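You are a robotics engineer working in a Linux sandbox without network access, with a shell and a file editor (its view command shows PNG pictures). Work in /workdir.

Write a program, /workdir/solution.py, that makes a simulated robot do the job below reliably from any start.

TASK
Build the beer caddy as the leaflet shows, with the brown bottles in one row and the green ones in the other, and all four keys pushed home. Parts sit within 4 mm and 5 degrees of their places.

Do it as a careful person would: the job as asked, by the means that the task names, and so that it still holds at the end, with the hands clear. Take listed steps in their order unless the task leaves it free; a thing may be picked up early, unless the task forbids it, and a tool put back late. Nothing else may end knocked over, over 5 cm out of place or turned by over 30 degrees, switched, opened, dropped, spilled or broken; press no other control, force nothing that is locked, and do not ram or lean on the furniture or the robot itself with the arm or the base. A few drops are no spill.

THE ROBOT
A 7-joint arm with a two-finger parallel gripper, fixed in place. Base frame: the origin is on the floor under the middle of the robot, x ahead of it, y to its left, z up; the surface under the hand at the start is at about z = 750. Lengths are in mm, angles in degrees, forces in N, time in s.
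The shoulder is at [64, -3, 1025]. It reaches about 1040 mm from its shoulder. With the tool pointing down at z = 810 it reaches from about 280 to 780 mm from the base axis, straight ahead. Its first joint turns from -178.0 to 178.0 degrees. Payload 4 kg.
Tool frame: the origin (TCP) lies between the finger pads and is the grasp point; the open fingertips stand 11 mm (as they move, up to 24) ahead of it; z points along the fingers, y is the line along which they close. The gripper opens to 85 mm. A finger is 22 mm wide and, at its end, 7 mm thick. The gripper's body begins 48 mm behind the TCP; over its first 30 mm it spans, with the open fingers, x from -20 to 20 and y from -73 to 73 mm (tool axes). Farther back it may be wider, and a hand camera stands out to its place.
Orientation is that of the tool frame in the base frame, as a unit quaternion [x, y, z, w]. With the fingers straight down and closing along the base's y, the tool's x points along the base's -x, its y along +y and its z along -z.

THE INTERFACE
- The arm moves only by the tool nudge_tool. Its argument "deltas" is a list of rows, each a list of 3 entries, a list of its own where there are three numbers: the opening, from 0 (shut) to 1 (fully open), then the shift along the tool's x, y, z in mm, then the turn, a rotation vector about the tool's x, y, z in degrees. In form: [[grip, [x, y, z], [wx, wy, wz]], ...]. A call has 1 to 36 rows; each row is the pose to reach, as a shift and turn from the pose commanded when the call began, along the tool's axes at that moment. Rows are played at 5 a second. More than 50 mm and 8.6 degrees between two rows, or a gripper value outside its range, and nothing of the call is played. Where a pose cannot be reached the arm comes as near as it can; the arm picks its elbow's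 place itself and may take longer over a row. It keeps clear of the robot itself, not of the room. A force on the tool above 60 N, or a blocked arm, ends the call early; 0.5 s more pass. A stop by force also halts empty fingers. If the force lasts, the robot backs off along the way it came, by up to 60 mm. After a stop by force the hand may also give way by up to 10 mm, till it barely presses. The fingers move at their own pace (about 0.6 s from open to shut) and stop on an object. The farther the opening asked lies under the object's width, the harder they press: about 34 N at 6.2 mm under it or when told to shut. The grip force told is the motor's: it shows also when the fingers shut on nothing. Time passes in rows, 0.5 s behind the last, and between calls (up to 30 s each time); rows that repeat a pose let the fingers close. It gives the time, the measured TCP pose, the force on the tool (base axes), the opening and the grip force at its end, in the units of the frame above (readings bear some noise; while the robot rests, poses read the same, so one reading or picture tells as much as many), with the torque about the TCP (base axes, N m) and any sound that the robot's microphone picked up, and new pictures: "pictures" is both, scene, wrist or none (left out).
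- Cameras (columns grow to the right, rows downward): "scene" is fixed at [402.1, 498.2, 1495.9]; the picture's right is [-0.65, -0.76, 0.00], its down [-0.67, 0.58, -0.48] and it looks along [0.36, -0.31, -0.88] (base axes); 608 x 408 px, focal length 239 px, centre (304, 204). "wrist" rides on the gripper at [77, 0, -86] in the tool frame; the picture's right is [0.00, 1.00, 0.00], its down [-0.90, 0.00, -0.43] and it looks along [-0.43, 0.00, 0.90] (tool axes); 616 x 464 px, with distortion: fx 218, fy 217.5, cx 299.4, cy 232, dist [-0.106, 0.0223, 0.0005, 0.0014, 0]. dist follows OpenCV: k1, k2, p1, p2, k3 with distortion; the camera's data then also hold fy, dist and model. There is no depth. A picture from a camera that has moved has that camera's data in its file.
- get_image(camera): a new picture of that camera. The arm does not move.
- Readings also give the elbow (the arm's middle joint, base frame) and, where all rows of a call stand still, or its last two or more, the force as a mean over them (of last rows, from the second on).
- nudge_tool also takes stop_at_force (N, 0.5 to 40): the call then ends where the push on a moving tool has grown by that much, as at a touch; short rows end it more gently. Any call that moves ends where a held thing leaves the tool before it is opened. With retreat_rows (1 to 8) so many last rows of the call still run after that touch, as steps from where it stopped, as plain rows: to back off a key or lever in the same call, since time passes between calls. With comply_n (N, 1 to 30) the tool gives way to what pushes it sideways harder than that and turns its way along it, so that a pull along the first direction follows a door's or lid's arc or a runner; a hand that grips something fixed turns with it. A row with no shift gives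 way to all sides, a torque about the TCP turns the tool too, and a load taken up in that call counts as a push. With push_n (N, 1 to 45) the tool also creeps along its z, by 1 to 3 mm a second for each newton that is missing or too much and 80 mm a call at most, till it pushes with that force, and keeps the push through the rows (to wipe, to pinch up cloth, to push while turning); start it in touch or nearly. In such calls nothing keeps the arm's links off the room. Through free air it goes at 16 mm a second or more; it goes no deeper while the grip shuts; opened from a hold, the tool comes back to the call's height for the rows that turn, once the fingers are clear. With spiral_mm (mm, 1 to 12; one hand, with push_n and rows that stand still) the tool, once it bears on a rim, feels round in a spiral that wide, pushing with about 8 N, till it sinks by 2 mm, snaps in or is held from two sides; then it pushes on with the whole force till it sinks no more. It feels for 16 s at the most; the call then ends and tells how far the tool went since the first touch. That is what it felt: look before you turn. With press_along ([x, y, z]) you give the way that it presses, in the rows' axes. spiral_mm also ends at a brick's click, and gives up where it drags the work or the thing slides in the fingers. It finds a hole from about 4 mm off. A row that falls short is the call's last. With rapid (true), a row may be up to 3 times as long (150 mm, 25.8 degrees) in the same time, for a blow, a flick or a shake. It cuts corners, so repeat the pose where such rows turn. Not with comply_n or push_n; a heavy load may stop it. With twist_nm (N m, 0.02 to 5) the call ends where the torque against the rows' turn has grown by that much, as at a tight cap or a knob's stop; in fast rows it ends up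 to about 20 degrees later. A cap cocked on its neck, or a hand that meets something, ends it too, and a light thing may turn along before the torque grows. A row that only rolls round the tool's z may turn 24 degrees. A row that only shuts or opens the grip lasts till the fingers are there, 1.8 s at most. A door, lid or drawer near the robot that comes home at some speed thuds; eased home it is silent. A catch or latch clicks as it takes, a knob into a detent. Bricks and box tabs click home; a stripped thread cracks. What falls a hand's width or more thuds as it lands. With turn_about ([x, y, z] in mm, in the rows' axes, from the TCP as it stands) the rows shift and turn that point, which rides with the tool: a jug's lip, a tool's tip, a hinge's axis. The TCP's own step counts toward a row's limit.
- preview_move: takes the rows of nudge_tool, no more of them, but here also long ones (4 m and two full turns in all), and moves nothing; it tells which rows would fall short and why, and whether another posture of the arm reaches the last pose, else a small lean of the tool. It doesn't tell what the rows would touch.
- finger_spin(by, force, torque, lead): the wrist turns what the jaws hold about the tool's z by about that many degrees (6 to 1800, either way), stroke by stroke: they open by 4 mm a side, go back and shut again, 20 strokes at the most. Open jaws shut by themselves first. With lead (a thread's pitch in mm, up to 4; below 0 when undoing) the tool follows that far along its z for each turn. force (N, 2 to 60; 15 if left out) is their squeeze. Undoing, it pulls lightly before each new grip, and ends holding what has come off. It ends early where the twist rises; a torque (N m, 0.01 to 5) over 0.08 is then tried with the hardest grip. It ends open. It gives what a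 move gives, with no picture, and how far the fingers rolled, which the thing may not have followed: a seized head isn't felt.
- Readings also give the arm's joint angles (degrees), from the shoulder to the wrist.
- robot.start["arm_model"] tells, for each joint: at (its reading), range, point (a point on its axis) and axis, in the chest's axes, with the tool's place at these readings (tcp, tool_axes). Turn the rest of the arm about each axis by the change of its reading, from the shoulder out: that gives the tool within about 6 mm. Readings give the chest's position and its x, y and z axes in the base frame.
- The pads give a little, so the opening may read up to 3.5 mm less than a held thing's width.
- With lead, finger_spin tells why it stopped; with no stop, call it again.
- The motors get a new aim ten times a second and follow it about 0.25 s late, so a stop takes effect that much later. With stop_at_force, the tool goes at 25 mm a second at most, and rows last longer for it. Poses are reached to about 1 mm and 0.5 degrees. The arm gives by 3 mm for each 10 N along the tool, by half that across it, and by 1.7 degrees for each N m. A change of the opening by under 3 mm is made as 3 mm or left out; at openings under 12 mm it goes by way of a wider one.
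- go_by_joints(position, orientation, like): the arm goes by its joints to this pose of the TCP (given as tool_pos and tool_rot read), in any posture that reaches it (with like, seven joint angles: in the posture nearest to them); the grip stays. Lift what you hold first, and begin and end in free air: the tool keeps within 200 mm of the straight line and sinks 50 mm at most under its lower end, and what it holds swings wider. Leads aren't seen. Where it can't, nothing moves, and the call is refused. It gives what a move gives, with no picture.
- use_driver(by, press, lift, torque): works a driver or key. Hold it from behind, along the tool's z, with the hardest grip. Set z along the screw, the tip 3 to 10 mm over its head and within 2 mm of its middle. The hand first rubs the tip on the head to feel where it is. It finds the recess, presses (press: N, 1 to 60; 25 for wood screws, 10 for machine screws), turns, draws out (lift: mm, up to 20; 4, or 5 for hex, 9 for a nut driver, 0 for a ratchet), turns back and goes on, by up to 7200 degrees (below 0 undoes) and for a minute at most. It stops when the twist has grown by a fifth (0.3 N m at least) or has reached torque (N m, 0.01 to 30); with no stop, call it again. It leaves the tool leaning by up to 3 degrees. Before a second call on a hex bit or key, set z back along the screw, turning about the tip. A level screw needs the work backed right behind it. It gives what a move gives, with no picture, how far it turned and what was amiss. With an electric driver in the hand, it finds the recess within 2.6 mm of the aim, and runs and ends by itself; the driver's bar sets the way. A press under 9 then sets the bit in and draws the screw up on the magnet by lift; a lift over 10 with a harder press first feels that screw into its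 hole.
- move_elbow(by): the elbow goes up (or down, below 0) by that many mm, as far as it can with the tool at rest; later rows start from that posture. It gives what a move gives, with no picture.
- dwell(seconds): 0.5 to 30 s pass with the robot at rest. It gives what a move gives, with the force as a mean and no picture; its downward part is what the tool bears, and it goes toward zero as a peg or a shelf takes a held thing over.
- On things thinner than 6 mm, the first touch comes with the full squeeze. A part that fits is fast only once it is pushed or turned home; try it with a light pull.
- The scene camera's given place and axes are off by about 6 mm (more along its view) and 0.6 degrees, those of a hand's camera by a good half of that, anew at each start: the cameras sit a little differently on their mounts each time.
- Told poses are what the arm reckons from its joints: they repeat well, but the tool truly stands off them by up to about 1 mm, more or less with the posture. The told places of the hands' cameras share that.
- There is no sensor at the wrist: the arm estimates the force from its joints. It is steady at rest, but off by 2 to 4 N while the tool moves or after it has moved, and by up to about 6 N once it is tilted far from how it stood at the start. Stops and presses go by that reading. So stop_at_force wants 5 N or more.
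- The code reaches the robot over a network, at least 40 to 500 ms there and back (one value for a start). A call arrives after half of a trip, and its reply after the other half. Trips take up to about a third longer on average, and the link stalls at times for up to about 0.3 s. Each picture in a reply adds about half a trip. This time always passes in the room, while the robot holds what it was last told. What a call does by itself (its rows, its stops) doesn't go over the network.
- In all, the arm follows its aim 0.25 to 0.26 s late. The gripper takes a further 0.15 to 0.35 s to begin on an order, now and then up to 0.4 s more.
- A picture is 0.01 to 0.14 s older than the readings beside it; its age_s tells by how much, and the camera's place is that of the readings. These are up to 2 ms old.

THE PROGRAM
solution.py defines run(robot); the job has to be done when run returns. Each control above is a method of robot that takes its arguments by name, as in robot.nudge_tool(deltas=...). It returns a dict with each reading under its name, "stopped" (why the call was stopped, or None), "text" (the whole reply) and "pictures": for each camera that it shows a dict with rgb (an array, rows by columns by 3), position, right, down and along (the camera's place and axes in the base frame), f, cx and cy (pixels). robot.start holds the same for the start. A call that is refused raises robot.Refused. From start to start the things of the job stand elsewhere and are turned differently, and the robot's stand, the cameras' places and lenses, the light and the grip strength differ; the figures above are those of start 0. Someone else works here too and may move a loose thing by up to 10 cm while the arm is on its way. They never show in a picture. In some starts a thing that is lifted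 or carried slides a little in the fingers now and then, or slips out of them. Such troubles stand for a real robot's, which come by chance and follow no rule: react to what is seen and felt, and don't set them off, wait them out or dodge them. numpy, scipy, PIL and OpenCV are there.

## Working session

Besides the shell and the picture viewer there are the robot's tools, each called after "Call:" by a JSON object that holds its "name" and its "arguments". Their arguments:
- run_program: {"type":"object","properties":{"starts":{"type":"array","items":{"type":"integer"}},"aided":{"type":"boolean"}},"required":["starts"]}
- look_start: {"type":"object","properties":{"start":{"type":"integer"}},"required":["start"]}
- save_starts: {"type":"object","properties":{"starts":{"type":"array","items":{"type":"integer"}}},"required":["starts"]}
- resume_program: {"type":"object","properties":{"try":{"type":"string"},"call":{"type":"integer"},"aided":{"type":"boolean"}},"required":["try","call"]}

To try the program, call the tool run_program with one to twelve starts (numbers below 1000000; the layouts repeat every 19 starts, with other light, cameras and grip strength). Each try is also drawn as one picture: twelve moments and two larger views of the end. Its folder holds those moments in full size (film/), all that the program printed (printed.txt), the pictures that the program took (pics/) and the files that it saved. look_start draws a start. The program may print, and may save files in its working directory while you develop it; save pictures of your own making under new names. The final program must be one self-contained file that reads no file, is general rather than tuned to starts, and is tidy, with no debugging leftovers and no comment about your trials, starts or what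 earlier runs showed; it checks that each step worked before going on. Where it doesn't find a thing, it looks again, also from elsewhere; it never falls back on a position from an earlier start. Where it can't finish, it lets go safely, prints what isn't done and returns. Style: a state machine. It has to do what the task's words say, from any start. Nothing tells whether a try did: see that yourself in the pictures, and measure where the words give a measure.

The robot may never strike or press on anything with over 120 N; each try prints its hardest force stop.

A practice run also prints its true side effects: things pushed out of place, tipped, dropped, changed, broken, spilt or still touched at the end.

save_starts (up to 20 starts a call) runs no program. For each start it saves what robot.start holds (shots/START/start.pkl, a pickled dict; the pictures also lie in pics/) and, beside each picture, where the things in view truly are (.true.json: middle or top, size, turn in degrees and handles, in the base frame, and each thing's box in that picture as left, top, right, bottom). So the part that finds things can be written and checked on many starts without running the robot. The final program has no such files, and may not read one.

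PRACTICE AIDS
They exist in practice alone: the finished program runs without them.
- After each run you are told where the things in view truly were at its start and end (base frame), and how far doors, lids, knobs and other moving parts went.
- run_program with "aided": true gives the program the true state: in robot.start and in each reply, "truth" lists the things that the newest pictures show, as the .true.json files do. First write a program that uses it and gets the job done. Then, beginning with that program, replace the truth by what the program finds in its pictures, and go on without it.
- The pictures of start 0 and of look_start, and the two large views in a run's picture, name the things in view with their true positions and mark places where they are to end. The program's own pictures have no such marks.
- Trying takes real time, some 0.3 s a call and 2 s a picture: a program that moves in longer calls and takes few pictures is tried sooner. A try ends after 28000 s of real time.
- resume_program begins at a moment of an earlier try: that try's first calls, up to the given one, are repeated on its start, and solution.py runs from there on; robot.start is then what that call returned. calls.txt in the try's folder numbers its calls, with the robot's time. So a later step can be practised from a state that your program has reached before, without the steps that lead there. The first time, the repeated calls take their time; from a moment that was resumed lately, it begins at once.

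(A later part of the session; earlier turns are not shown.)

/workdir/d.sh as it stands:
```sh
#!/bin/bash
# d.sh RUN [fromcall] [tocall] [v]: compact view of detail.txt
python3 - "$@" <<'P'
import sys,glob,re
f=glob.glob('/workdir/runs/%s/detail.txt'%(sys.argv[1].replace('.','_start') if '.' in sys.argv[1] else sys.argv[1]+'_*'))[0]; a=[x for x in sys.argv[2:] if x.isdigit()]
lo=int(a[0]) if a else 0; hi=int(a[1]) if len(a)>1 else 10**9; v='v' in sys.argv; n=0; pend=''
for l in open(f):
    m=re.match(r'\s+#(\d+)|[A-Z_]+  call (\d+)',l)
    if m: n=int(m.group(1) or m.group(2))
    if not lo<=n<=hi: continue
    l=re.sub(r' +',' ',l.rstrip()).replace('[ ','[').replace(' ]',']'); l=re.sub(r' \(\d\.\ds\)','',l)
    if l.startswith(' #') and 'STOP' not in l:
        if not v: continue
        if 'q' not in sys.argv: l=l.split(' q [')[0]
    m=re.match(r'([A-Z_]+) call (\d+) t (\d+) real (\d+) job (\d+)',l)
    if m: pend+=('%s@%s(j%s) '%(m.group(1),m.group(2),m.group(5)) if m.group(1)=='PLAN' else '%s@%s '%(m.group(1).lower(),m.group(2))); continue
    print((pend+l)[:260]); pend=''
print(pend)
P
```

Call:
{"name": "run_program", "arguments": {"starts": [19,20,21,22,23,24,25,26,27,28,29,30], "aided": true}}

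```text
start 19: the simulator could not run this start; take another

start 20: the program ran to its end; ended at 1882 s after 793 calls; force stops 0; side effects: none; picture: runs/019_start20/film.png
truly, at the start (base frame, mm): caddy floor middle [518.0, -25.0, 763.0], turned -30.0 degrees; caddy end middle [488.0, -414.0, 892.0], turned -85.0 degrees; caddy side middle [480.0, -327.0, 798.0], turned 5.0 degrees; short divider middle [390.0, -201.0, 788.0], turned -85.0 degrees; caddy end middle [484.0, -370.0, 892.0], turned -85.0 degrees; caddy side middle [477.0, -283.0, 798.0], turned 5.0 degrees; short divider middle [549.0, -188.0, 788.0], turned -85.0 degrees; long divider middle [473.0, -239.0, 790.0], turned 5.0 degrees; caddy handle middle [502.0, 276.0, 778.0], turned -1.0 degrees; wedge key middle [573.0, 316.0, 780.0], turned 153.0 degrees; wedge key middle [335.0, 255.0, 772.0], turned 88.0 degrees; wedge key middle [572.0, 163.0, 757.0], turned -53.0 degrees; wedge key middle [621.0, 170.0, 772.0], turned -37.0 degrees; amber ale bottle middle [407.0, 338.0, 853.0], turned -73.0 degrees; amber ale bottle middle [503.0, 345.0, 853.0], turned -91.0 degrees; amber ale bottle middle [639.0, 344.0, 853.0], turned 72.0 degrees
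truly, at the end (base frame, mm): caddy floor middle [420.0, 12.0, 763.0], turned 90.0 degrees; caddy end middle [420.0, 114.0, 884.0], turned 90.0 degrees; caddy side middle [488.0, 12.0, 825.0], turned 90.0 degrees; short divider middle [421.0, 45.0, 806.0], turned -89.0 degrees; caddy end middle [421.0, -90.0, 884.0], turned 90.0 degrees; caddy side middle [353.0, 12.0, 825.0], turned -90.0 degrees; short divider middle [421.0, -21.0, 806.0], turned -90.0 degrees; long divider middle [421.0, 13.0, 803.0], turned -90.0 degrees; caddy handle middle [420.0, 11.0, 996.0], turned -90.0 degrees; wedge key middle [420.0, -104.0, 1004.0], turned -90.0 degrees; wedge key middle [420.0, 127.0, 1004.0], turned 90.0 degrees; wedge key middle [421.0, -104.0, 776.0], turned 90.0 degrees; amber ale bottle middle [453.0, -53.0, 871.0], turned -119.0 degrees; amber ale bottle middle [453.0, 78.0, 871.0], turned -76.0 degrees; amber ale bottle middle [453.0, 12.0, 871.0], turned 42.0 degrees; pale ale bottle middle [386.0, -52.0, 871.0], turned 13.0 degrees
Trouble: the key has slid in the fingers
Trouble: the key has slid in the fingers
Trouble: the key has slid in the fingers
Trouble: the key has slid in the fingers
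Trouble: the key has slid in the fingers
END job 19 calls 793 t 1882 real 2717

start 21: the program ran to its end; ended at 55 s after 42 calls; force stops 0; side effects: none; picture: runs/019_start21/film.png
truly, at the start (base frame, mm): caddy floor middle [513.0, -92.0, 763.0], turned 36.0 degrees; caddy end middle [505.0, -488.0, 892.0], turned -88.0 degrees; caddy side middle [502.0, -400.0, 798.0], turned 2.0 degrees; short divider middle [418.0, -271.0, 788.0], turned -88.0 degrees; caddy end middle [504.0, -444.0, 892.0], turned -88.0 degrees; caddy side middle [501.0, -356.0, 798.0], turned 2.0 degrees; short divider middle [577.0, -265.0, 788.0], turned -88.0 degrees; long divider middle [499.0, -312.0, 790.0], turned 2.0 degrees; caddy handle middle [480.0, 221.0, 778.0], turned 0.0 degrees; wedge key middle [564.0, 115.0, 761.0], turned 20.0 degrees; wedge key middle [398.0, 186.0, 780.0], turned 94.0 degrees; wedge key middle [520.0, 167.0, 782.0], turned -90.0 degrees; wedge key middle [637.0, 116.0, 772.0], turned 5.0 degrees; amber ale bottle middle [375.0, 290.0, 853.0], turned -90.0 degrees; amber ale bottle middle [480.0, 290.0, 853.0], turned -90.0 degrees; amber ale bottle middle [762.0, 295.0, 777.0], turned 84.0 degrees
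truly, at the end (base frame, mm): caddy floor middle [513.0, -92.0, 763.0], turned 36.0 degrees; caddy end middle [505.0, -488.0, 892.0], turned -88.0 degrees; caddy side middle [502.0, -400.0, 798.0], turned 2.0 degrees; short divider middle [418.0, -271.0, 788.0], turned -88.0 degrees; caddy end middle [504.0, -444.0, 892.0], turned -88.0 degrees; caddy side middle [501.0, -356.0, 798.0], turned 2.0 degrees; short divider middle [577.0, -265.0, 788.0], turned -88.0 degrees; long divider middle [499.0, -312.0, 790.0], turned 2.0 degrees; caddy handle middle [480.0, 221.0, 778.0], turned 0.0 degrees; wedge key middle [564.0, 115.0, 761.0], turned 20.0 degrees; wedge key middle [398.0, 186.0, 780.0], turned 94.0 degrees; wedge key middle [520.0, 167.0, 782.0], turned -90.0 degrees; wedge key middle [637.0, 116.0, 772.0], turned 5.0 degrees; amber ale bottle middle [375.0, 290.0, 853.0], turned -90.0 degrees; amber ale bottle middle [480.0, 290.0, 853.0], turned -90.0 degrees; amber ale bottle middle [762.0, 295.0, 777.0], turned 84.0 degrees
Trouble: the arm was stopped on its way
Trouble: the arm was stopped on its way
Trouble: the arm was stopped on its way
Trouble: the arm was stopped on its way
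Trouble: the arm was stopped on its way
Trouble: the arm was stopped on its way
Trouble: the arm was stopped on its way
Trouble: the arm was stopped on its way
Trouble: the arm was stopped on its way
Trouble: the arm was stopped on its way
Trouble: the arm was stopped on its way
Trouble: the arm was stopped on its way
Not done: end, end, floor key, floor key, side, side, long divider, short divider, short divider, brown bottle, brown bottle, brown bottle, green bottle, green bottle, green bottle, handle into one end, handle into the other end, handle key, handle key
END job 0 calls 42 t 55 real 42

start 22: the program ran to its end; ended at 1980 s after 623 calls; force stops 0; side effects: none; picture: runs/019_start22/film.png
truly, at the start (base frame, mm): caddy floor middle [611.0, 6.0, 763.0], turned -172.0 degrees; caddy end middle [563.0, -405.0, 892.0], turned -96.0 degrees; caddy side middle [571.0, -317.0, 798.0], turned -6.0 degrees; short divider middle [505.0, -178.0, 788.0], turned -96.0 degrees; caddy end middle [567.0, -361.0, 892.0], turned -96.0 degrees; caddy side middle [576.0, -274.0, 798.0], turned -6.0 degrees; short divider middle [664.0, -194.0, 788.0], turned -96.0 degrees; long divider middle [580.0, -230.0, 790.0], turned -6.0 degrees; caddy handle middle [580.0, 279.0, 778.0], turned -2.0 degrees; wedge key middle [588.0, 207.0, 780.0], turned -179.0 degrees; wedge key middle [483.0, 161.0, 757.0], turned 117.0 degrees; wedge key middle [658.0, 200.0, 769.0], turned 72.0 degrees; wedge key middle [732.0, 198.0, 780.0], turned -82.0 degrees; amber ale bottle middle [478.0, 352.0, 853.0], turned -92.0 degrees; amber ale bottle middle [604.0, 338.0, 853.0], turned -96.0 degrees; amber ale bottle middle [704.0, 352.0, 853.0], turned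 -39.0 degrees
truly, at the end (base frame, mm): caddy floor middle [545.0, 18.0, 763.0], turned -100.0 degrees; caddy end middle [563.0, 120.0, 884.0], turned -100.0 degrees; caddy side middle [478.0, 30.0, 825.0], turned 80.0 degrees; short divider middle [539.0, -15.0, 806.0], turned -100.0 degrees; caddy end middle [528.0, -83.0, 884.0], turned -100.0 degrees; caddy side middle [612.0, 6.0, 825.0], turned 80.0 degrees; short divider middle [551.0, 50.0, 806.0], turned -100.0 degrees; long divider middle [545.0, 17.0, 803.0], turned -100.0 degrees; caddy handle middle [580.0, 279.0, 778.0], turned -2.0 degrees; wedge key middle [681.0, -103.0, 757.0], turned 93.0 degrees; wedge key middle [658.0, 200.0, 769.0], turned 72.0 degrees; wedge key middle [525.0, -97.0, 776.0], turned -100.0 degrees; amber ale bottle middle [566.0, -55.0, 871.0], turned -117.0 degrees; amber ale bottle middle [590.0, 76.0, 871.0], turned -108.0 degrees; amber ale bottle middle [578.0, 12.0, 871.0], turned -19.0 degrees; pale ale bottle middle [502.0, -43.0, 871.0], turned -21.0 degrees
Trouble: the key has slipped out
Trouble: the hand touched something
Trouble: the hand touched something
Trouble: no way to take a green bottle
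Trouble: no way to take a green bottle
Trouble: no way to take a green bottle
Trouble: no way to take a green bottle
Trouble: no way to take a green bottle
Trouble: no way to take a green bottle
Trouble: no way to take a green bottle
Trouble: no way to take a green bottle
Trouble: no way to take a green bottle
Trouble: no way to take a green bottle
Not done: green bottle, handle into one end, handle into the other end, handle key, handle key
END job 14 calls 623 t 1979 real 2748

start 23: the program ran to its end; ended at 1622 s after 743 calls; force stops 0; side effects: none; picture: runs/019_start23/film.png
truly, at the start (base frame, mm): caddy floor middle [527.0, -99.0, 763.0], turned 92.0 degrees; caddy end middle [481.0, -526.0, 892.0], turned -88.0 degrees; caddy side middle [479.0, -438.0, 798.0], turned 2.0 degrees; short divider middle [395.0, -308.0, 788.0], turned -88.0 degrees; caddy end middle [480.0, -482.0, 892.0], turned -88.0 degrees; caddy side middle [477.0, -394.0, 798.0], turned 2.0 degrees; short divider middle [555.0, -304.0, 788.0], turned -88.0 degrees; long divider middle [476.0, -350.0, 790.0], turned 2.0 degrees; caddy handle middle [473.0, 183.0, 778.0], turned 0.0 degrees; wedge key middle [353.0, 129.0, 782.0], turned -90.0 degrees; wedge key middle [550.0, 248.0, 780.0], turned -172.0 degrees; wedge key middle [395.0, 103.0, 780.0], turned 107.0 degrees; wedge key middle [659.0, 149.0, 772.0], turned -94.0 degrees; amber ale bottle middle [328.0, 256.0, 853.0], turned 160.0 degrees; amber ale bottle middle [473.0, 252.0, 853.0], turned -90.0 degrees; amber ale bottle middle [551.0, 110.0, 853.0], turned -54.0 degrees
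truly, at the end (base frame, mm): caddy floor middle [421.0, -92.0, 763.0], turned 90.0 degrees; caddy end middle [421.0, -194.0, 884.0], turned -90.0 degrees; caddy side middle [489.0, -91.0, 825.0], turned -90.0 degrees; caddy end middle [421.0, 10.0, 884.0], turned -90.0 degrees; caddy side middle [353.0, -92.0, 825.0], turned 90.0 degrees; long divider middle [421.0, -92.0, 803.0], turned 90.0 degrees; caddy handle middle [421.0, -93.0, 996.0], turned 90.0 degrees; wedge key middle [421.0, -209.0, 1004.0], turned 90.0 degrees; wedge key middle [421.0, 23.0, 1004.0], turned -90.0 degrees; wedge key middle [421.0, -208.0, 776.0], turned 90.0 degrees; wedge key middle [421.0, 24.0, 776.0], turned 90.0 degrees; amber ale bottle middle [386.0, -156.0, 871.0], turned -36.0 degrees; amber ale bottle middle [388.0, -91.0, 871.0], turned 105.0 degrees; amber ale bottle middle [389.0, -26.0, 871.0], turned -23.0 degrees; pale ale bottle middle [455.0, -157.0, 871.0], turned 180.0 degrees; pale ale bottle middle [454.0, -27.0, 871.0], turned 105.0 degrees
Trouble: the part does not go in
Trouble: the part does not go in
Trouble: the part does not go in
Trouble: the part does not go in
END job 19 calls 743 t 1622 real 2532

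start 24: the program ran to its end; ended at 1160 s after 545 calls; force stops 0; side effects: none; picture: runs/019_start24/film.png
truly, at the start (base frame, mm): caddy floor middle [541.0, -53.0, 763.0], turned -20.0 degrees; caddy end middle [498.0, -483.0, 892.0], turned -89.0 degrees; caddy side middle [497.0, -395.0, 798.0], turned 1.0 degrees; short divider middle [415.0, -264.0, 788.0], turned -89.0 degrees; caddy end middle [498.0, -439.0, 892.0], turned -89.0 degrees; caddy side middle [496.0, -351.0, 798.0], turned 1.0 degrees; short divider middle [575.0, -262.0, 788.0], turned -89.0 degrees; long divider middle [496.0, -307.0, 790.0], turned 1.0 degrees; caddy handle middle [480.0, 221.0, 778.0], turned 0.0 degrees; wedge key middle [556.0, 184.0, 780.0], turned 160.0 degrees; wedge key middle [481.0, 164.0, 780.0], turned 73.0 degrees; wedge key middle [281.0, 210.0, 761.0], turned 100.0 degrees; wedge key middle [669.0, 144.0, 772.0], turned 124.0 degrees; amber ale bottle middle [324.0, 297.0, 853.0], turned 171.0 degrees; amber ale bottle middle [455.0, 300.0, 853.0], turned 56.0 degrees; amber ale bottle middle [566.0, 286.0, 853.0], turned 95.0 degrees
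truly, at the end (base frame, mm): caddy floor middle [447.0, -50.0, 763.0], turned -90.0 degrees; caddy end middle [447.0, -152.0, 884.0], turned -90.0 degrees; caddy side middle [514.0, -50.0, 825.0], turned 90.0 degrees; short divider middle [400.0, -272.0, 779.0], turned -89.0 degrees; caddy end middle [446.0, 53.0, 884.0], turned -90.0 degrees; caddy side middle [379.0, -50.0, 825.0], turned 90.0 degrees; short divider middle [577.0, -262.0, 788.0], turned -89.0 degrees; long divider middle [434.0, -51.0, 801.0], turned 90.0 degrees; caddy handle middle [480.0, 221.0, 778.0], turned 0.0 degrees; wedge key middle [447.0, 66.0, 776.0], turned -90.0 degrees; wedge key middle [481.0, 164.0, 780.0], turned 73.0 degrees; wedge key middle [281.0, 210.0, 761.0], turned 100.0 degrees; wedge key middle [448.0, -166.0, 776.0], turned 90.0 degrees; amber ale bottle middle [324.0, 297.0, 853.0], turned 171.0 degrees; amber ale bottle middle [455.0, 300.0, 853.0], turned 56.0 degrees; amber ale bottle middle [566.0, 286.0, 853.0], turned 95.0 degrees
Trouble: the part does not go in
Trouble: the part does not go in
Trouble: the part does not go in
Trouble: the part does not go in
Trouble: the part does not go in
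Trouble: the part does not go in
Trouble: the arm was stopped on its way
Trouble: the short divider is not to be seen
Trouble: the short divider is not to be seen
Trouble: the short divider is not to be seen
Trouble: the short divider is not to be seen
Trouble: the short divider is not to be seen
Not done: short divider, short divider, brown bottle, brown bottle, brown bottle, green bottle, green bottle, green bottle, handle into one end, handle into the other end, handle key, handle key
END job 7 calls 545 t 1160 real 2151

start 25: the program ran to its end; ended at 1098 s after 412 calls; force stops 0; side effects: none; picture: runs/019_start25/film.png
truly, at the start (base frame, mm): caddy floor middle [416.0, -146.0, 763.0], turned 29.0 degrees; caddy end middle [506.0, -536.0, 892.0], turned -89.0 degrees; caddy side middle [504.0, -448.0, 798.0], turned 1.0 degrees; short divider middle [421.0, -318.0, 788.0], turned -89.0 degrees; caddy end middle [505.0, -492.0, 892.0], turned -89.0 degrees; caddy side middle [503.0, -404.0, 798.0], turned 1.0 degrees; short divider middle [581.0, -314.0, 788.0], turned -89.0 degrees; long divider middle [502.0, -360.0, 790.0], turned 1.0 degrees; caddy handle middle [480.0, 171.0, 778.0], turned 0.0 degrees; wedge key middle [351.0, 84.0, 772.0], turned 0.0 degrees; wedge key middle [426.0, 247.0, 780.0], turned 154.0 degrees; wedge key middle [469.0, 91.0, 780.0], turned -31.0 degrees; wedge key middle [662.0, 175.0, 772.0], turned 98.0 degrees; amber ale bottle middle [375.0, 240.0, 853.0], turned -90.0 degrees; amber ale bottle middle [480.0, 240.0, 853.0], turned -90.0 degrees; amber ale bottle middle [615.0, 239.0, 853.0], turned 176.0 degrees
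truly, at the end (base frame, mm): caddy floor middle [471.0, -103.0, 763.0], turned -90.0 degrees; caddy end middle [471.0, -205.0, 884.0], turned -90.0 degrees; caddy side middle [539.0, -103.0, 825.0], turned -90.0 degrees; short divider middle [421.0, -318.0, 788.0], turned -89.0 degrees; caddy end middle [471.0, 0.0, 884.0], turned -90.0 degrees; caddy side middle [403.0, -102.0, 825.0], turned -90.0 degrees; short divider middle [581.0, -314.0, 788.0], turned -89.0 degrees; long divider middle [459.0, -103.0, 801.0], turned -90.0 degrees; caddy handle middle [480.0, 171.0, 778.0], turned 0.0 degrees; wedge key middle [351.0, 84.0, 772.0], turned 0.0 degrees; wedge key middle [426.0, 247.0, 780.0], turned 154.0 degrees; wedge key middle [471.0, -219.0, 776.0], turned 90.0 degrees; wedge key middle [471.0, 13.0, 776.0], turned -90.0 degrees; amber ale bottle middle [375.0, 240.0, 853.0], turned -90.0 degrees; amber ale bottle middle [480.0, 240.0, 853.0], turned -90.0 degrees; amber ale bottle middle [615.0, 239.0, 853.0], turned 176.0 degrees
Trouble: the long divider is not in its place
Trouble: the long divider is not to be seen
Trouble: the long divider is not to be seen
Trouble: the long divider is not to be seen
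Trouble: the long divider is not to be seen
Trouble: the long divider is not to be seen
Trouble: the long divider is not to be seen
Trouble: the long divider is not to be seen
Trouble: the long divider is not to be seen
Trouble: the long divider is not to be seen
Trouble: the long divider is not to be seen
Trouble: the long divider is not to be seen
Not done: long divider, short divider, short divider, brown bottle, brown bottle, brown bottle, green bottle, green bottle, green bottle, handle into one end, handle into the other end, handle key, handle key
END job 6 calls 412 t 1098 real 1931

start 26: the simulator could not run this start; take another

start 27: the program did not end by itself; ended at 167 s after 59 calls; force stops 0; side effects: none; picture: runs/019_start27/film.png
truly, at the start (base frame, mm): caddy floor middle [537.0, -16.0, 763.0], turned 177.0 degrees; caddy end middle [489.0, -462.0, 892.0], turned -95.0 degrees; caddy side middle [497.0, -374.0, 798.0], turned -5.0 degrees; short divider middle [430.0, -235.0, 788.0], turned -95.0 degrees; caddy end middle [493.0, -418.0, 892.0], turned -95.0 degrees; caddy side middle [502.0, -330.0, 798.0], turned -5.0 degrees; short divider middle [589.0, -250.0, 788.0], turned -95.0 degrees; long divider middle [506.0, -287.0, 790.0], turned -5.0 degrees; caddy handle middle [480.0, 221.0, 778.0], turned 0.0 degrees; wedge key middle [598.0, 132.0, 762.0], turned -90.0 degrees; wedge key middle [564.0, 158.0, 769.0], turned -74.0 degrees; wedge key middle [281.0, 128.0, 757.0], turned 22.0 degrees; wedge key middle [649.0, 117.0, 772.0], turned -50.0 degrees; amber ale bottle middle [336.0, 297.0, 853.0], turned -79.0 degrees; amber ale bottle middle [489.0, 302.0, 853.0], turned 103.0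 degrees; amber ale bottle middle [585.0, 290.0, 853.0], turned -90.0 degrees
truly, at the end (base frame, mm): caddy floor middle [537.0, -16.0, 763.0], turned 177.0 degrees; caddy end middle [489.0, -462.0, 892.0], turned -95.0 degrees; caddy side middle [497.0, -374.0, 798.0], turned -5.0 degrees; short divider middle [430.0, -235.0, 788.0], turned -95.0 degrees; caddy end middle [493.0, -418.0, 892.0], turned -95.0 degrees; caddy side middle [502.0, -330.0, 798.0], turned -5.0 degrees; short divider middle [589.0, -250.0, 788.0], turned -95.0 degrees; long divider middle [506.0, -287.0, 790.0], turned -5.0 degrees; caddy handle middle [480.0, 221.0, 778.0], turned 0.0 degrees; wedge key middle [596.0, 129.0, 762.0], turned -90.0 degrees; wedge key middle [564.0, 158.0, 769.0], turned -74.0 degrees; wedge key middle [281.0, 128.0, 757.0], turned 22.0 degrees; wedge key middle [649.0, 117.0, 772.0], turned -50.0 degrees; amber ale bottle middle [336.0, 297.0, 853.0], turned -79.0 degrees; amber ale bottle middle [489.0, 302.0, 853.0], turned 103.0 degrees; amber ale bottle middle [585.0, 290.0, 853.0], turned -90.0 degrees
Trouble: the fingers missed the key

start 28: the program ran to its end; ended at 1564 s after 518 calls; force stops 0; side effects: none; picture: runs/019_start28/film.png
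truly, at the start (base frame, mm): caddy floor middle [519.0, 65.0, 763.0], turned 152.0 degrees; caddy end middle [496.0, -386.0, 892.0], turned -89.0 degrees; caddy side middle [494.0, -298.0, 798.0], turned 1.0 degrees; short divider middle [411.0, -168.0, 788.0], turned -89.0 degrees; caddy end middle [495.0, -342.0, 892.0], turned -89.0 degrees; caddy side middle [493.0, -254.0, 798.0], turned 1.0 degrees; short divider middle [571.0, -164.0, 788.0], turned -89.0 degrees; long divider middle [492.0, -210.0, 790.0], turned 1.0 degrees; caddy handle middle [479.0, 315.0, 778.0], turned 0.0 degrees; wedge key middle [517.0, 239.0, 782.0], turned -139.0 degrees; wedge key middle [554.0, 247.0, 780.0], turned 1.0 degrees; wedge key middle [651.0, 395.0, 772.0], turned -54.0 degrees; wedge key middle [690.0, 316.0, 772.0], turned 50.0 degrees; amber ale bottle middle [350.0, 395.0, 853.0], turned 100.0 degrees; amber ale bottle middle [460.0, 392.0, 853.0], turned -154.0 degrees; amber ale bottle middle [584.0, 384.0, 853.0], turned -90.0 degrees
truly, at the end (base frame, mm): caddy floor middle [445.0, 45.0, 763.0], turned -90.0 degrees; caddy end middle [445.0, 147.0, 884.0], turned 90.0 degrees; caddy side middle [512.0, 45.0, 825.0], turned -90.0 degrees; short divider middle [445.0, 78.0, 806.0], turned -90.0 degrees; caddy end middle [445.0, -56.0, 884.0], turned 90.0 degrees; caddy side middle [377.0, 45.0, 825.0], turned -90.0 degrees; short divider middle [445.0, 12.0, 806.0], turned -91.0 degrees; caddy handle middle [445.0, 44.0, 996.0], turned -90.0 degrees; wedge key middle [445.0, -72.0, 1004.0], turned 91.0 degrees; wedge key middle [445.0, 160.0, 1004.0], turned -90.0 degrees; wedge key middle [445.0, -71.0, 776.0], turned 90.0 degrees; amber ale bottle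 middle [479.0, -21.0, 871.0], turned 11.0 degrees; amber ale bottle middle [479.0, 111.0, 871.0], turned -169.0 degrees; amber ale bottle middle [480.0, 45.0, 871.0], turned -120.0 degrees; pale ale bottle middle [411.0, -21.0, 871.0], turned 90.0 degrees; pale ale bottle middle [413.0, 111.0, 871.0], turned -30.0 degrees
END job 19 calls 518 t 1564 real 2382

start 29: the program ran to its end; ended at 1531 s after 670 calls; force stops 0; side effects: none; picture: runs/019_start29/film.png
truly, at the start (base frame, mm): caddy floor middle [372.0, -136.0, 763.0], turned 3.0 degrees; caddy end middle [409.0, -520.0, 892.0], turned -103.0 degrees; caddy side middle [428.0, -434.0, 798.0], turned -13.0 degrees; short divider middle [379.0, -287.0, 788.0], turned -103.0 degrees; caddy end middle [418.0, -477.0, 892.0], turned -103.0 degrees; caddy side middle [438.0, -391.0, 798.0], turned -13.0 degrees; short divider middle [535.0, -323.0, 788.0], turned -103.0 degrees; long divider middle [447.0, -348.0, 790.0], turned -13.0 degrees; caddy handle middle [430.0, 171.0, 778.0], turned 0.0 degrees; wedge key middle [429.0, 97.0, 780.0], turned 159.0 degrees; wedge key middle [257.0, 244.0, 772.0], turned 3.0 degrees; wedge key middle [507.0, 129.0, 780.0], turned 129.0 degrees; wedge key middle [628.0, 131.0, 772.0], turned -153.0 degrees; amber ale bottle middle [325.0, 240.0, 853.0], turned -90.0 degrees; amber ale bottle middle [430.0, 240.0, 853.0], turned -90.0 degrees; amber ale bottle middle [555.0, 235.0, 853.0], turned -94.0 degrees
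truly, at the end (base frame, mm): caddy floor middle [519.0, -96.0, 763.0], turned -90.0 degrees; caddy end middle [519.0, -198.0, 884.0], turned -90.0 degrees; caddy side middle [587.0, -96.0, 825.0], turned 90.0 degrees; short divider middle [519.0, -129.0, 806.0], turned -90.0 degrees; caddy end middle [519.0, 5.0, 884.0], turned 89.0 degrees; caddy side middle [451.0, -95.0, 825.0], turned 90.0 degrees; short divider middle [519.0, -63.0, 806.0], turned -91.0 degrees; long divider middle [519.0, -96.0, 803.0], turned -90.0 degrees; caddy handle middle [519.0, -98.0, 996.0], turned 90.0 degrees; wedge key middle [519.0, 20.0, 776.0], turned 90.0 degrees; wedge key middle [519.0, -212.0, 776.0], turned -90.0 degrees; wedge key middle [520.0, 18.0, 1004.0], turned 91.0 degrees; wedge key middle [519.0, -214.0, 1004.0], turned 89.0 degrees; amber ale bottle middle [487.0, -162.0, 871.0], turned 105.0 degrees; amber ale bottle middle [486.0, -28.0, 871.0], turned 90.0 degrees; amber ale bottle middle [486.0, -96.0, 871.0], turned -49.0 degrees
Trouble: the key has slid in the fingers
Trouble: the hand touched something
Trouble: the key has slid in the fingers
END job 19 calls 670 t 1531 real 2406

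start 30: the program ran to its end; ended at 127 s after 52 calls; force stops 0; side effects: none; picture: runs/019_start30/film.png
truly, at the start (base frame, mm): caddy floor middle [490.0, -80.0, 763.0], turned 5.0 degrees; caddy end middle [502.0, -519.0, 892.0], turned -87.0 degrees; caddy side middle [497.0, -432.0, 798.0], turned 3.0 degrees; short divider middle [409.0, -304.0, 788.0], turned -87.0 degrees; caddy end middle [499.0, -475.0, 892.0], turned -87.0 degrees; caddy side middle [494.0, -388.0, 798.0], turned 3.0 degrees; short divider middle [569.0, -295.0, 788.0], turned -87.0 degrees; long divider middle [492.0, -344.0, 790.0], turned 3.0 degrees; caddy handle middle [480.0, 171.0, 778.0], turned 0.0 degrees; wedge key middle [280.0, 254.0, 757.0], turned -20.0 degrees; wedge key middle [440.0, 117.0, 782.0], turned -90.0 degrees; wedge key middle [313.0, 158.0, 772.0], turned 91.0 degrees; wedge key middle [668.0, 184.0, 772.0], turned -152.0 degrees; amber ale bottle middle [560.0, 99.0, 853.0], turned 47.0 degrees; amber ale bottle middle [464.0, 239.0, 853.0], turned 127.0 degrees; amber ale bottle middle [585.0, 240.0, 853.0], turned -90.0 degrees
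truly, at the end (base frame, mm): caddy floor middle [421.0, -71.0, 763.0], turned -65.0 degrees; caddy end middle [502.0, -519.0, 892.0], turned -87.0 degrees; caddy side middle [497.0, -432.0, 798.0], turned 3.0 degrees; short divider middle [409.0, -304.0, 788.0], turned -87.0 degrees; caddy end middle [499.0, -475.0, 892.0], turned -87.0 degrees; caddy side middle [494.0, -388.0, 798.0], turned 3.0 degrees; short divider middle [569.0, -295.0, 788.0], turned -87.0 degrees; long divider middle [492.0, -344.0, 790.0], turned 3.0 degrees; caddy handle middle [480.0, 171.0, 778.0], turned 0.0 degrees; wedge key middle [280.0, 254.0, 757.0], turned -20.0 degrees; wedge key middle [440.0, 117.0, 782.0], turned -90.0 degrees; wedge key middle [313.0, 158.0, 772.0], turned 91.0 degrees; wedge key middle [668.0, 184.0, 772.0], turned -152.0 degrees; amber ale bottle middle [560.0, 99.0, 853.0], turned 47.0 degrees; amber ale bottle middle [464.0, 239.0, 853.0], turned 127.0 degrees; panel board middle [495.0, -410.0, 765.0], turned -87.0 degrees
Trouble: the hand touched something
Traceback (most recent call last):
  File "solution.py", line 2253, in run
    job = Job(_R[0]); job.run(job.rise)
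                      ~~~~~~~^^^^^^^^^^
  File "solution.py", line 1701, in run
    state = state()
  File "solution.py", line 2235, in g
    try: return f(self)
                ~^^^^^^
  File "solution.py", line 1817, in survey
    if not locate_caddy(chart, world):
           ~~~~~~~~~~~~^^^^^^^^^^^^^^
  File "solution.py", line 1093, in locate_caddy
    fits = [fit_pose(chart.views, placed, T, level_leeway(4, 3), others, (8, 6, 4, 3, 2)) for T in starts
            ~~~~~~~~^^^^^^^^^^^^^^^^^^^^^^^^^^^^^^^^^^^^^^^^^^^^^^^^^^^^^^^^^^^^^^^^^^^^^
  File "solution.py", line 805, in fit_pose
    pivot = shift(*carry(pose @ placed[0][1], placed[0][0].centre))
                                ~~~~~~^^^
IndexError: list index out of range
```

```bash
cd /workdir; ls runs/019_start27 runs/019_start19 2>&1 | head -30; ./d.sh 019.27 v | tail -40; tail -5 runs/019_start27/calls.txt | cut -c1-300
```

```text
runs/019_start19:
detail.txt
pics
printed.txt
solution.py
st

runs/019_start27:
calls.txt
detail.txt
film
film.png
pics
printed.txt
solution.py
st
calibrate@18  #19 rows 14 sf None p [537.4 -39.5 901.] F [1.3 0.2 -0.2] w 85.3
 #21 rows 10 sf None p [505.2 2.3 897.8] F [1.1 1.2 -1.4] w 85.3
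 #23 rows 36 sf None p [555.7 -50.6 897.6] F [0.4 1.6 -0.1] w 85.3
 #24 rows 1 sf None p [554.9 -50.3 897.3] F [0.2 2. 0.1] w 85.3
 #26 rows 9 sf None p [575.1 -18.6 897.5] F [1.5 0.9 -1.4] w 85.3
 mount [1.77, 6.71, -2.57, -0.1, 0.13, 0.05] (array([536.9, -17.1]), np.float64(177.07), 'T-est [-0.1 -1.1 0.] yaw -0.1 tilt 0/0.0')
 site (array([495. , -40.9]), 90)
PLAN@27(j0)  plan set down the key: key at [597.8 130.4 762.] tilt 96 g77 -> [318.3 506.4 757.]
inspect@27  #28 rows 10 sf None p [571.9 115.2 870.7] F [-0.2 0.6 -0.7] w 85.3
 #30 rows 19 sf None p [582.1 140.7 872.8] F [0.1 1.1 1.] w 85.3
 [5] key pic 31 score 0.82 at [598.1 129.5 766.4] z [-90. 23. -36.] T-est [4.8 1.3 0.9] yaw -42.3 tilt 96/111.1
 plan set down the key: key at [598.1 129.5 766.4] tilt 111 g101 -> [348.6 513.3 757.]
pick@31  #32 rows 29 sf None p [618.9 104.8 836.5] F [-0.5 3.3 0.] w 85.3
 UNEXPECTED wedge key [598.0, 132.0, 762.0] yaw -90.0 tilt 96 off 5
 [6] refit pic 33 key d [1.1 -0.5 -0.2 0.2 -0.9 -0.4] sh 0.68 n 52 T-est [5.1 1.4 -0.3] yaw -40.3 tilt 96/110.3
 #34 rows 2 sf None p [618.6 104.6 836.2] F [0.2 3.1 -2.] w 28.7
 #35 rows 8 sf 10 p [617.6 117. 788.8] F [2.7 0.7 -1.5] w 28.7
 #36 rows 1 sf None p [617.9 116.9 789.8] F [1.8 1. -0.1] w 0.0
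TROUBLE the fingers missed the key
recover@36  #37 rows 1 sf None p [617.8 117.1 788.4] F [1. 1. -3.] w 28.7
 #38 rows 12 sf 30 p [618.9 104.4 837.1] F [1. 2.5 -2.4] w 28.7
survey@38  #39 rows 24 sf None p [470.4 -150.7 1129.3] F [3.3 2.5 -1.9] w 28.7
 UNEXPECTED wedge key [596.0, 129.0, 762.0] yaw -90.0 tilt 95 off 5
 #41 rows 10 sf None p [470. 179.7 1130.7] F [-0.2 3.5 -0.7] w 28.7
 #43 rows 11 sf None p [600.2 60.7 1079.9] F [1.1 1.5 -1.6] w 28.7
 #45 rows 8 sf None p [540.6 330. 1080.1] F [1.1 1.1 -0.4] w 28.7
 #47 rows 12 sf None p [429.8 469.2 1109.] F [0.6 2.8 -0.1] w 28.7
 #49 rows 5 sf None p [429.2 329.5 1130.] F [0.8 2.1 -1.4] w 28.7
 #51 rows 10 sf None p [450.3 0.2 1129.4] F [0.2 3.3 -0.2] w 28.7
 #53 rows 9 sf None p [430.6 -278.4 1130.9] F [-0.5 3. -1.6] w 28.7
 [7] key pic 54 score 0.93 at [649.2 116.1 772.] z [0. 0. 100.] T-est [0.8 -0.4 0.] yaw 2.2 tilt 0/0.0
 [8] key pic 54 score 1.00 at [596.7 127.9 761.] z [-97. 22. -7.] T-est [-0.7 1.1 -1.] yaw -5.0 tilt 95/94.3
 [9] key pic 54 score 1.06 at [564.8 157.7 769.] z [0. 100. 0.] T-est [0.5 0. -0.7] yaw -0.1 tilt 90/90.0
 [10] key pic 54 score 1.12 at [281.2 126.9 757.] z [-100. 0. 0.] T-est [-0. -1.1 -0.2] yaw 3.9 tilt 90/90.0
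 [11] stock pic 54 ['handl 480,219 t0', 'short 430,-235 t0', 'short 589,-251 t0', 'long 506,-287 t0', 'side 501,-331 t0', 'side 497,-374 t0', 'end 493,-418 t0', 'end 489,-462 t0', 'brown 585,289 t0', 'brown 490,301 t0', 'brown 335,296 t0', 'green 375,376 t0', 
PLAN@54(j0)  plan set down the key: key at [596.7 127.9 761.] tilt 94 g77 -> [318.3 506.4 757.]
inspect@54  #55 rows 21 sf None p [580.8 138.3 871.8] F [0.8 0.6 -0.2] w 28.7
 #57 rows 36 sf None p [555.9 106.6 1003.7] F [1.9 1.8 -1.3] w 28.7
 #58 rows 7 sf None p [605.4 111.1 872.] F [0.5 1.7 -0.5] w 28.7

55 155.2 s nudge_tool
56 155.3 s get_image
57 163.7 s nudge_tool
58 166.5 s nudge_tool
59 166.7 s get_image
```

```bash
cd /workdir; ./d.sh 019.21 v q | head -30; echo; ./d.sh 019.30 v | tail -22
```

```text
rise@1  #2 rows 2 sf None p [458.5 -33.7 1109.9] F [-0.6 -0.3 -1.2] w 85.3 q [-137 -36 -84 80 -37 102 -134]
survey@2  #3 rows 11 sf None p [470.4 -150.4 1130.] F [-2.7 0.9 -0.2] w 85.3 q [-164 -28 -110 69 -26 99 -59]
 #5 rows 10 sf None p [470. 180.7 1130.] F [-1.7 -1.2 0.9] w 85.3 q [-124 -28 -117 67 -25 98 -75]
 #7 rows 11 sf None p [600.2 59.5 1080.] F [-2.3 0.6 1.] w 85.3 q [-158 -37 -138 54 -24 96 11]
 #9 rows 8 sf None p [540.3 330.2 1079.8] F [-1.6 0.2 1.] w 85.3 q [-136 -42 -146 41 -23 101 3]
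 #11 rows 12 sf None p [429.7 469.7 1109.9] F [-0.4 -0.6 0.5] w 85.3 q [-124 -46 -151 26 -21 110 62]
 #13 rows 5 sf None p [429.7 329.7 1130.1] F [-1.8 0.7 0.3] w 85.3 q [-127 -28 -152 57 -13 98 100]
 #15 rows 10 sf None p [450.2 -0.4 1129.5] F [-1.9 1.7 0.] w 85.3 q [-145 -15 -128 78 -12 92 106]
 #17 rows 9 sf None p [433.1 -248.9 1130.3] F [-1.4 0.2 1.] w 85.3 q [-175 -41 -86 67 -44 109 131]
 #17 STOP {'out of reach, approached as far as the arm can': 'row 8 (row 8: joint 1 at its end (1 is at the shoulder); short by 31.0 mm and 4.0 degrees)'} [-1.4 0.2 1.]
TROUBLE the arm was stopped on its way
recover@17  #18 rows 5 sf 30 p [433.6 -248.3 1136.4] F [-2.2 -0.2 0.] w 85.3 q [-175 -39 -90 66 -41 108 129]
 #18 STOP {'out of reach, approached as far as the arm can': 'row 3 (row 3: joint 1 at its end (1 is at the shoulder); short by 5.0 mm and 0.0 degrees)'} [-2.2 -0.2 0.]
survey@18  #19 rows 2 sf None p [433.8 -249.3 1136.4] F [-2.4 0.5 0.2] w 85.3 q [-176 -39 -90 66 -41 108 129]
 #19 STOP {'out of reach, approached as far as the arm can': 'row 1 (row 1: joint 1 at its end (1 is at the shoulder); short by 32.0 mm and 4.0 degrees)'} [-2.4 0.5 0.2]
TROUBLE the arm was stopped on its way
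recover@19  #20 rows 5 sf 30 p [434.2 -247.2 1147.8] F [-1.4 -0.9 -0.9] w 85.3 q [-176 -37 -92 64 -39 108 127]
 #20 STOP {'out of reach, approached as far as the arm can': 'row 4 (row 4: joint 1 at its end (1 is at the shoulder); short by 4.0 mm and 1.0 degrees)'} [-1.4 -0.9 -0.9]
survey@20  #21 rows 2 sf None p [434.8 -248.6 1147.1] F [-2.3 1.1 1.5] w 85.3 q [-176 -37 -92 64 -40 108 127]
 #21 STOP {'out of reach, approached as far as the arm can': 'row 1 (row 1: joint 1 at its end (1 is at the shoulder); short by 36.0 mm and 4.0 degrees)'} [-2.3 1.1 1.5]
TROUBLE the arm was stopped on its way
recover@21  #22 rows 5 sf 30 p [435.6 -247.7 1152.7] F [-2.1 -0.3 -0.3] w 85.3 q [-176 -37 -92 63 -39 109 127]
 #22 STOP {'out of reach, approached as far as the arm can': 'row 3 (row 3: joint 1 at its end (1 is at the shoulder); short by 5.0 mm and 0.0 degrees)'} [-2.1 -0.3 -0.3]
survey@22  #23 rows 2 sf None p [435.4 -249. 1152.] F [-1.9 1.7 -0.2] w 85.3 q [-176 -38 -90 63 -40 109 128]
 #23 STOP {'out of reach, approached as far as the arm can': 'row 1 (row 1: joint 1 at its end (1 is at the shoulder); short by 38.0 mm and 4.0 degrees)'} [-1.9 1.7 -0.2]
TROUBLE the arm was stopped on its way
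recover@23  #24 rows 5 sf 30 p [436.7 -247.8 1157.6] F [-2.2 -1. -0.9] w 85.3 q [-176 -36 -92 62 -39 108 126]
 #24 STOP {'out of reach, approached as far as the arm can': 'row 3 (row 3: joint 1 at its end (1 is at the shoulder); short by 5.0 mm and 0.0 degrees)'} [-2.2 -1. -0.9]
survey@24  #25 rows 3 sf None p [436.2 -249.2 1155.8] F [-1.8 0.3 0.1] w 85.3 q [-175 -39 -87 63 -43 111 129]
 #25 STOP {'out of reach, approached as far as the arm can': 'row 1 (row 1: joint 1 at its end (1 is at the shoulder); short by 19.0 mm and 2.0 degrees)'} [-1.8 0.3 0.1]

PLAN@26(j0)  plan set down the floor: floor at [489.3 -80. 763.] tilt 0 g0 -> [420. -94. 750.]
inspect@26 pick@26  #27 rows 9 sf None p [605.4 -68.7 829.3] F [-0.1 0.4 0.5] w 85.2
 [5] refit pic 28 floor d [-0.2 0.1 -0.1] sh 0.97 n 325 T-est [0.8 -0.2 0.] yaw -0.3 tilt 0/0.0
 #29 rows 2 sf None p [605.2 -68.7 829.4] F [0. 0.3 0.5] w 76.3
 #30 rows 8 sf 10 p [605.8 -69. 778.8] F [-0.1 0.1 1.1] w 76.3
 #31 rows 1 sf None p [605.8 -69. 779.] F [0.1 0.7 1.] w 60.1
 #33 rows 2 sf 25 p [605.8 -69.1 779.] F [-0.3 0.3 1.8] w 60.1
approach@33  #34 rows 35 sf 15 p [458.2 -181.9 815.9] F [-0.8 -0.4 -0.1] w 32.5
 #34 STOP stopped in row 24: the held thing left the tool; the command [-0.8 -0.4 -0.1]
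TROUBLE the hand touched something
recover@34  #35 rows 1 sf None p [458.2 -182.2 816.1] F [-0.6 -0.1 0.] w 76.3
 #36 rows 12 sf 30 p [420.3 -211.4 823.3] F [0.3 0.6 0.] w 76.3
survey@36  #37 rows 11 sf None p [470.9 -149.7 1130.9] F [-0.6 -0.4 0.2] w 76.3
 UNEXPECTED caddy floor [421.0, -71.0, 763.0] yaw -65.0 tilt 0 off 69
 #39 rows 10 sf None p [469.9 179.9 1130.5] F [0.1 0.3 -0.2] w 76.3
 #41 rows 11 sf None p [600.4 60.1 1079.6] F [-1.1 0.3 0.8] w 76.3
 #43 rows 8 sf None p [539.6 329.9 1080.5] F [-0.8 0.2 0.6] w 76.3
 #45 rows 12 sf None p [429.6 470. 1110.1] F [-0.6 0.4 0.3] w 76.3
 #47 rows 5 sf None p [429.8 329.7 1130.6] F [0.4 1.1 0.3] w 76.3
 #49 rows 10 sf None p [449.8 -0.8 1130.4] F [-0.6 0.7 -0.4] w 76.3
 #51 rows 9 sf None p [430.2 -280.2 1130.3] F [-1.1 0.3 0.3] w 76.3
```

```bash
cd /workdir; tail -5 runs/019_start19/detail.txt | cut -c1-200; cat runs/019_start19/printed.txt; ls runs/019_start26; tail -3 runs/019_start26/detail.txt | cut -c1-200; cat runs/019_start26/printed.txt; tail -3 runs/019_start27/detail.txt | cut -c1-200; free -m; cat /sys/fs/cgroup/memory.max /sys/fs/cgroup/memory.peak /sys/fs/cgroup/memory.events 2>&1; nproc; dmesg 2>&1 | tail -5; df -h /workdir | tail -1
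```

```text
   #149 rows 8 sf None p [ 539.8  330.5 1079.6] F [ 0.1 -0.6 -0.8] w 28.3 q [ 23  44 -36  42  24 100 -21]
   #151 rows 12 sf None p [ 430.4  469.9 1109.5] F [-1.9  0.   0.1] w 28.3 q [ 43  49 -44  25  34 111  44]
   #153 rows 5 sf None p [ 429.9  329.8 1130.3] F [-1.   0.9 -0.4] w 28.3 q [ 16  35 -57  56  29 102  68]
   #155 rows 10 sf None p [ 450.    -0.5 1130. ] F [-1.2 -0.7 -1.3] w 28.3 q [-39  17 -54  78  14  92  76]
   #157 rows 9 sf None p [ 430.  -280.  1130.1] F [ 0.9 -0.8  1.5] w 28.3 q [-60  25 -40  64  16  95  80]
Trouble: no way to take a key
Trouble: no way to take a key
Trouble: no way to take a key
detail.txt
pics
printed.txt
solution.py
st
   #333 rows 8 sf None p [ 600.5   59.8 1079.6] F [ 0.6 -0.2 -1.4] w 22.0 q [ 3 33 -6 55  3 92 -8]
   #335 rows 11 sf None p [ 469.8  180.4 1130.6] F [-0.3  1.2 -0.9] w 22.0 q [ 27  18   6  68  -2  93 -97]
   #337 rows 10 sf None p [ 470.2 -150.7 1129.9] F [ 1.1  0.  -0.1] w 22.0 q [ -5  17  23  71  -6  93 -78]
Trouble: the fingers missed the long divider
Trouble: the long divider is not to be seen
Trouble: the long divider is not to be seen
Trouble: the long divider is not to be seen
   #55 rows 21 sf None p [580.8 138.3 871.8] F [ 0.8  0.6 -0.2] w 28.7 q [ 20  34  -9 101  44  40  89]
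   #57 rows 36 sf None p [ 555.9  106.6 1003.7] F [ 1.9  1.8 -1.3] w 28.7 q [ 11  29  10  77 -17  76 -47]
   #58 rows 7 sf None p [605.4 111.1 872. ] F [ 0.5  1.7 -0.5] w 28.7 q [  4  51   8  65 -28  80 -49]
               total        used        free      shared  buff/cache   available
Mem:            3984         346        3342          13         523        3638
Swap:              0           0           0
cat: /sys/fs/cgroup/memory.max: No such file or directory
cat: /sys/fs/cgroup/memory.peak: No such file or directory
cat: /sys/fs/cgroup/memory.events: No such file or directory
2
bash: line 164: dmesg: command not found
/dev/vda        252G  3.7G   78G   5% /
```

Call:
{"name": "save_starts", "arguments": {"starts": [19,21,31,32,33,34,35,36,37,38,39,40,41,42,43,44,45,46,47,48]}}

```text
shots/19: start.pkl, pics/000_scene.true.json, pics/000_wrist.true.json
shots/21: start.pkl, pics/000_scene.true.json, pics/000_wrist.true.json
shots/31: start.pkl, pics/000_scene.true.json, pics/000_wrist.true.json
shots/32: start.pkl, pics/000_scene.true.json, pics/000_wrist.true.json
shots/33: start.pkl, pics/000_scene.true.json, pics/000_wrist.true.json
shots/34: start.pkl, pics/000_scene.true.json, pics/000_wrist.true.json
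shots/35: start.pkl, pics/000_scene.true.json, pics/000_wrist.true.json
shots/36: start.pkl, pics/000_scene.true.json, pics/000_wrist.true.json
shots/37: start.pkl, pics/000_scene.true.json, pics/000_wrist.true.json
shots/38: start.pkl, pics/000_scene.true.json, pics/000_wrist.true.json
shots/39: start.pkl, pics/000_scene.true.json, pics/000_wrist.true.json
shots/40: start.pkl, pics/000_scene.true.json, pics/000_wrist.true.json
shots/41: start.pkl, pics/000_scene.true.json, pics/000_wrist.true.json
shots/42: start.pkl, pics/000_scene.true.json, pics/000_wrist.true.json
shots/43: start.pkl, pics/000_scene.true.json, pics/000_wrist.true.json
shots/44: start.pkl, pics/000_scene.true.json, pics/000_wrist.true.json
shots/45: start.pkl, pics/000_scene.true.json, pics/000_wrist.true.json
shots/46: start.pkl, pics/000_scene.true.json, pics/000_wrist.true.json
shots/47: start.pkl, pics/000_scene.true.json, pics/000_wrist.true.json
shots/48: start.pkl, pics/000_scene.true.json, pics/000_wrist.true.json
```

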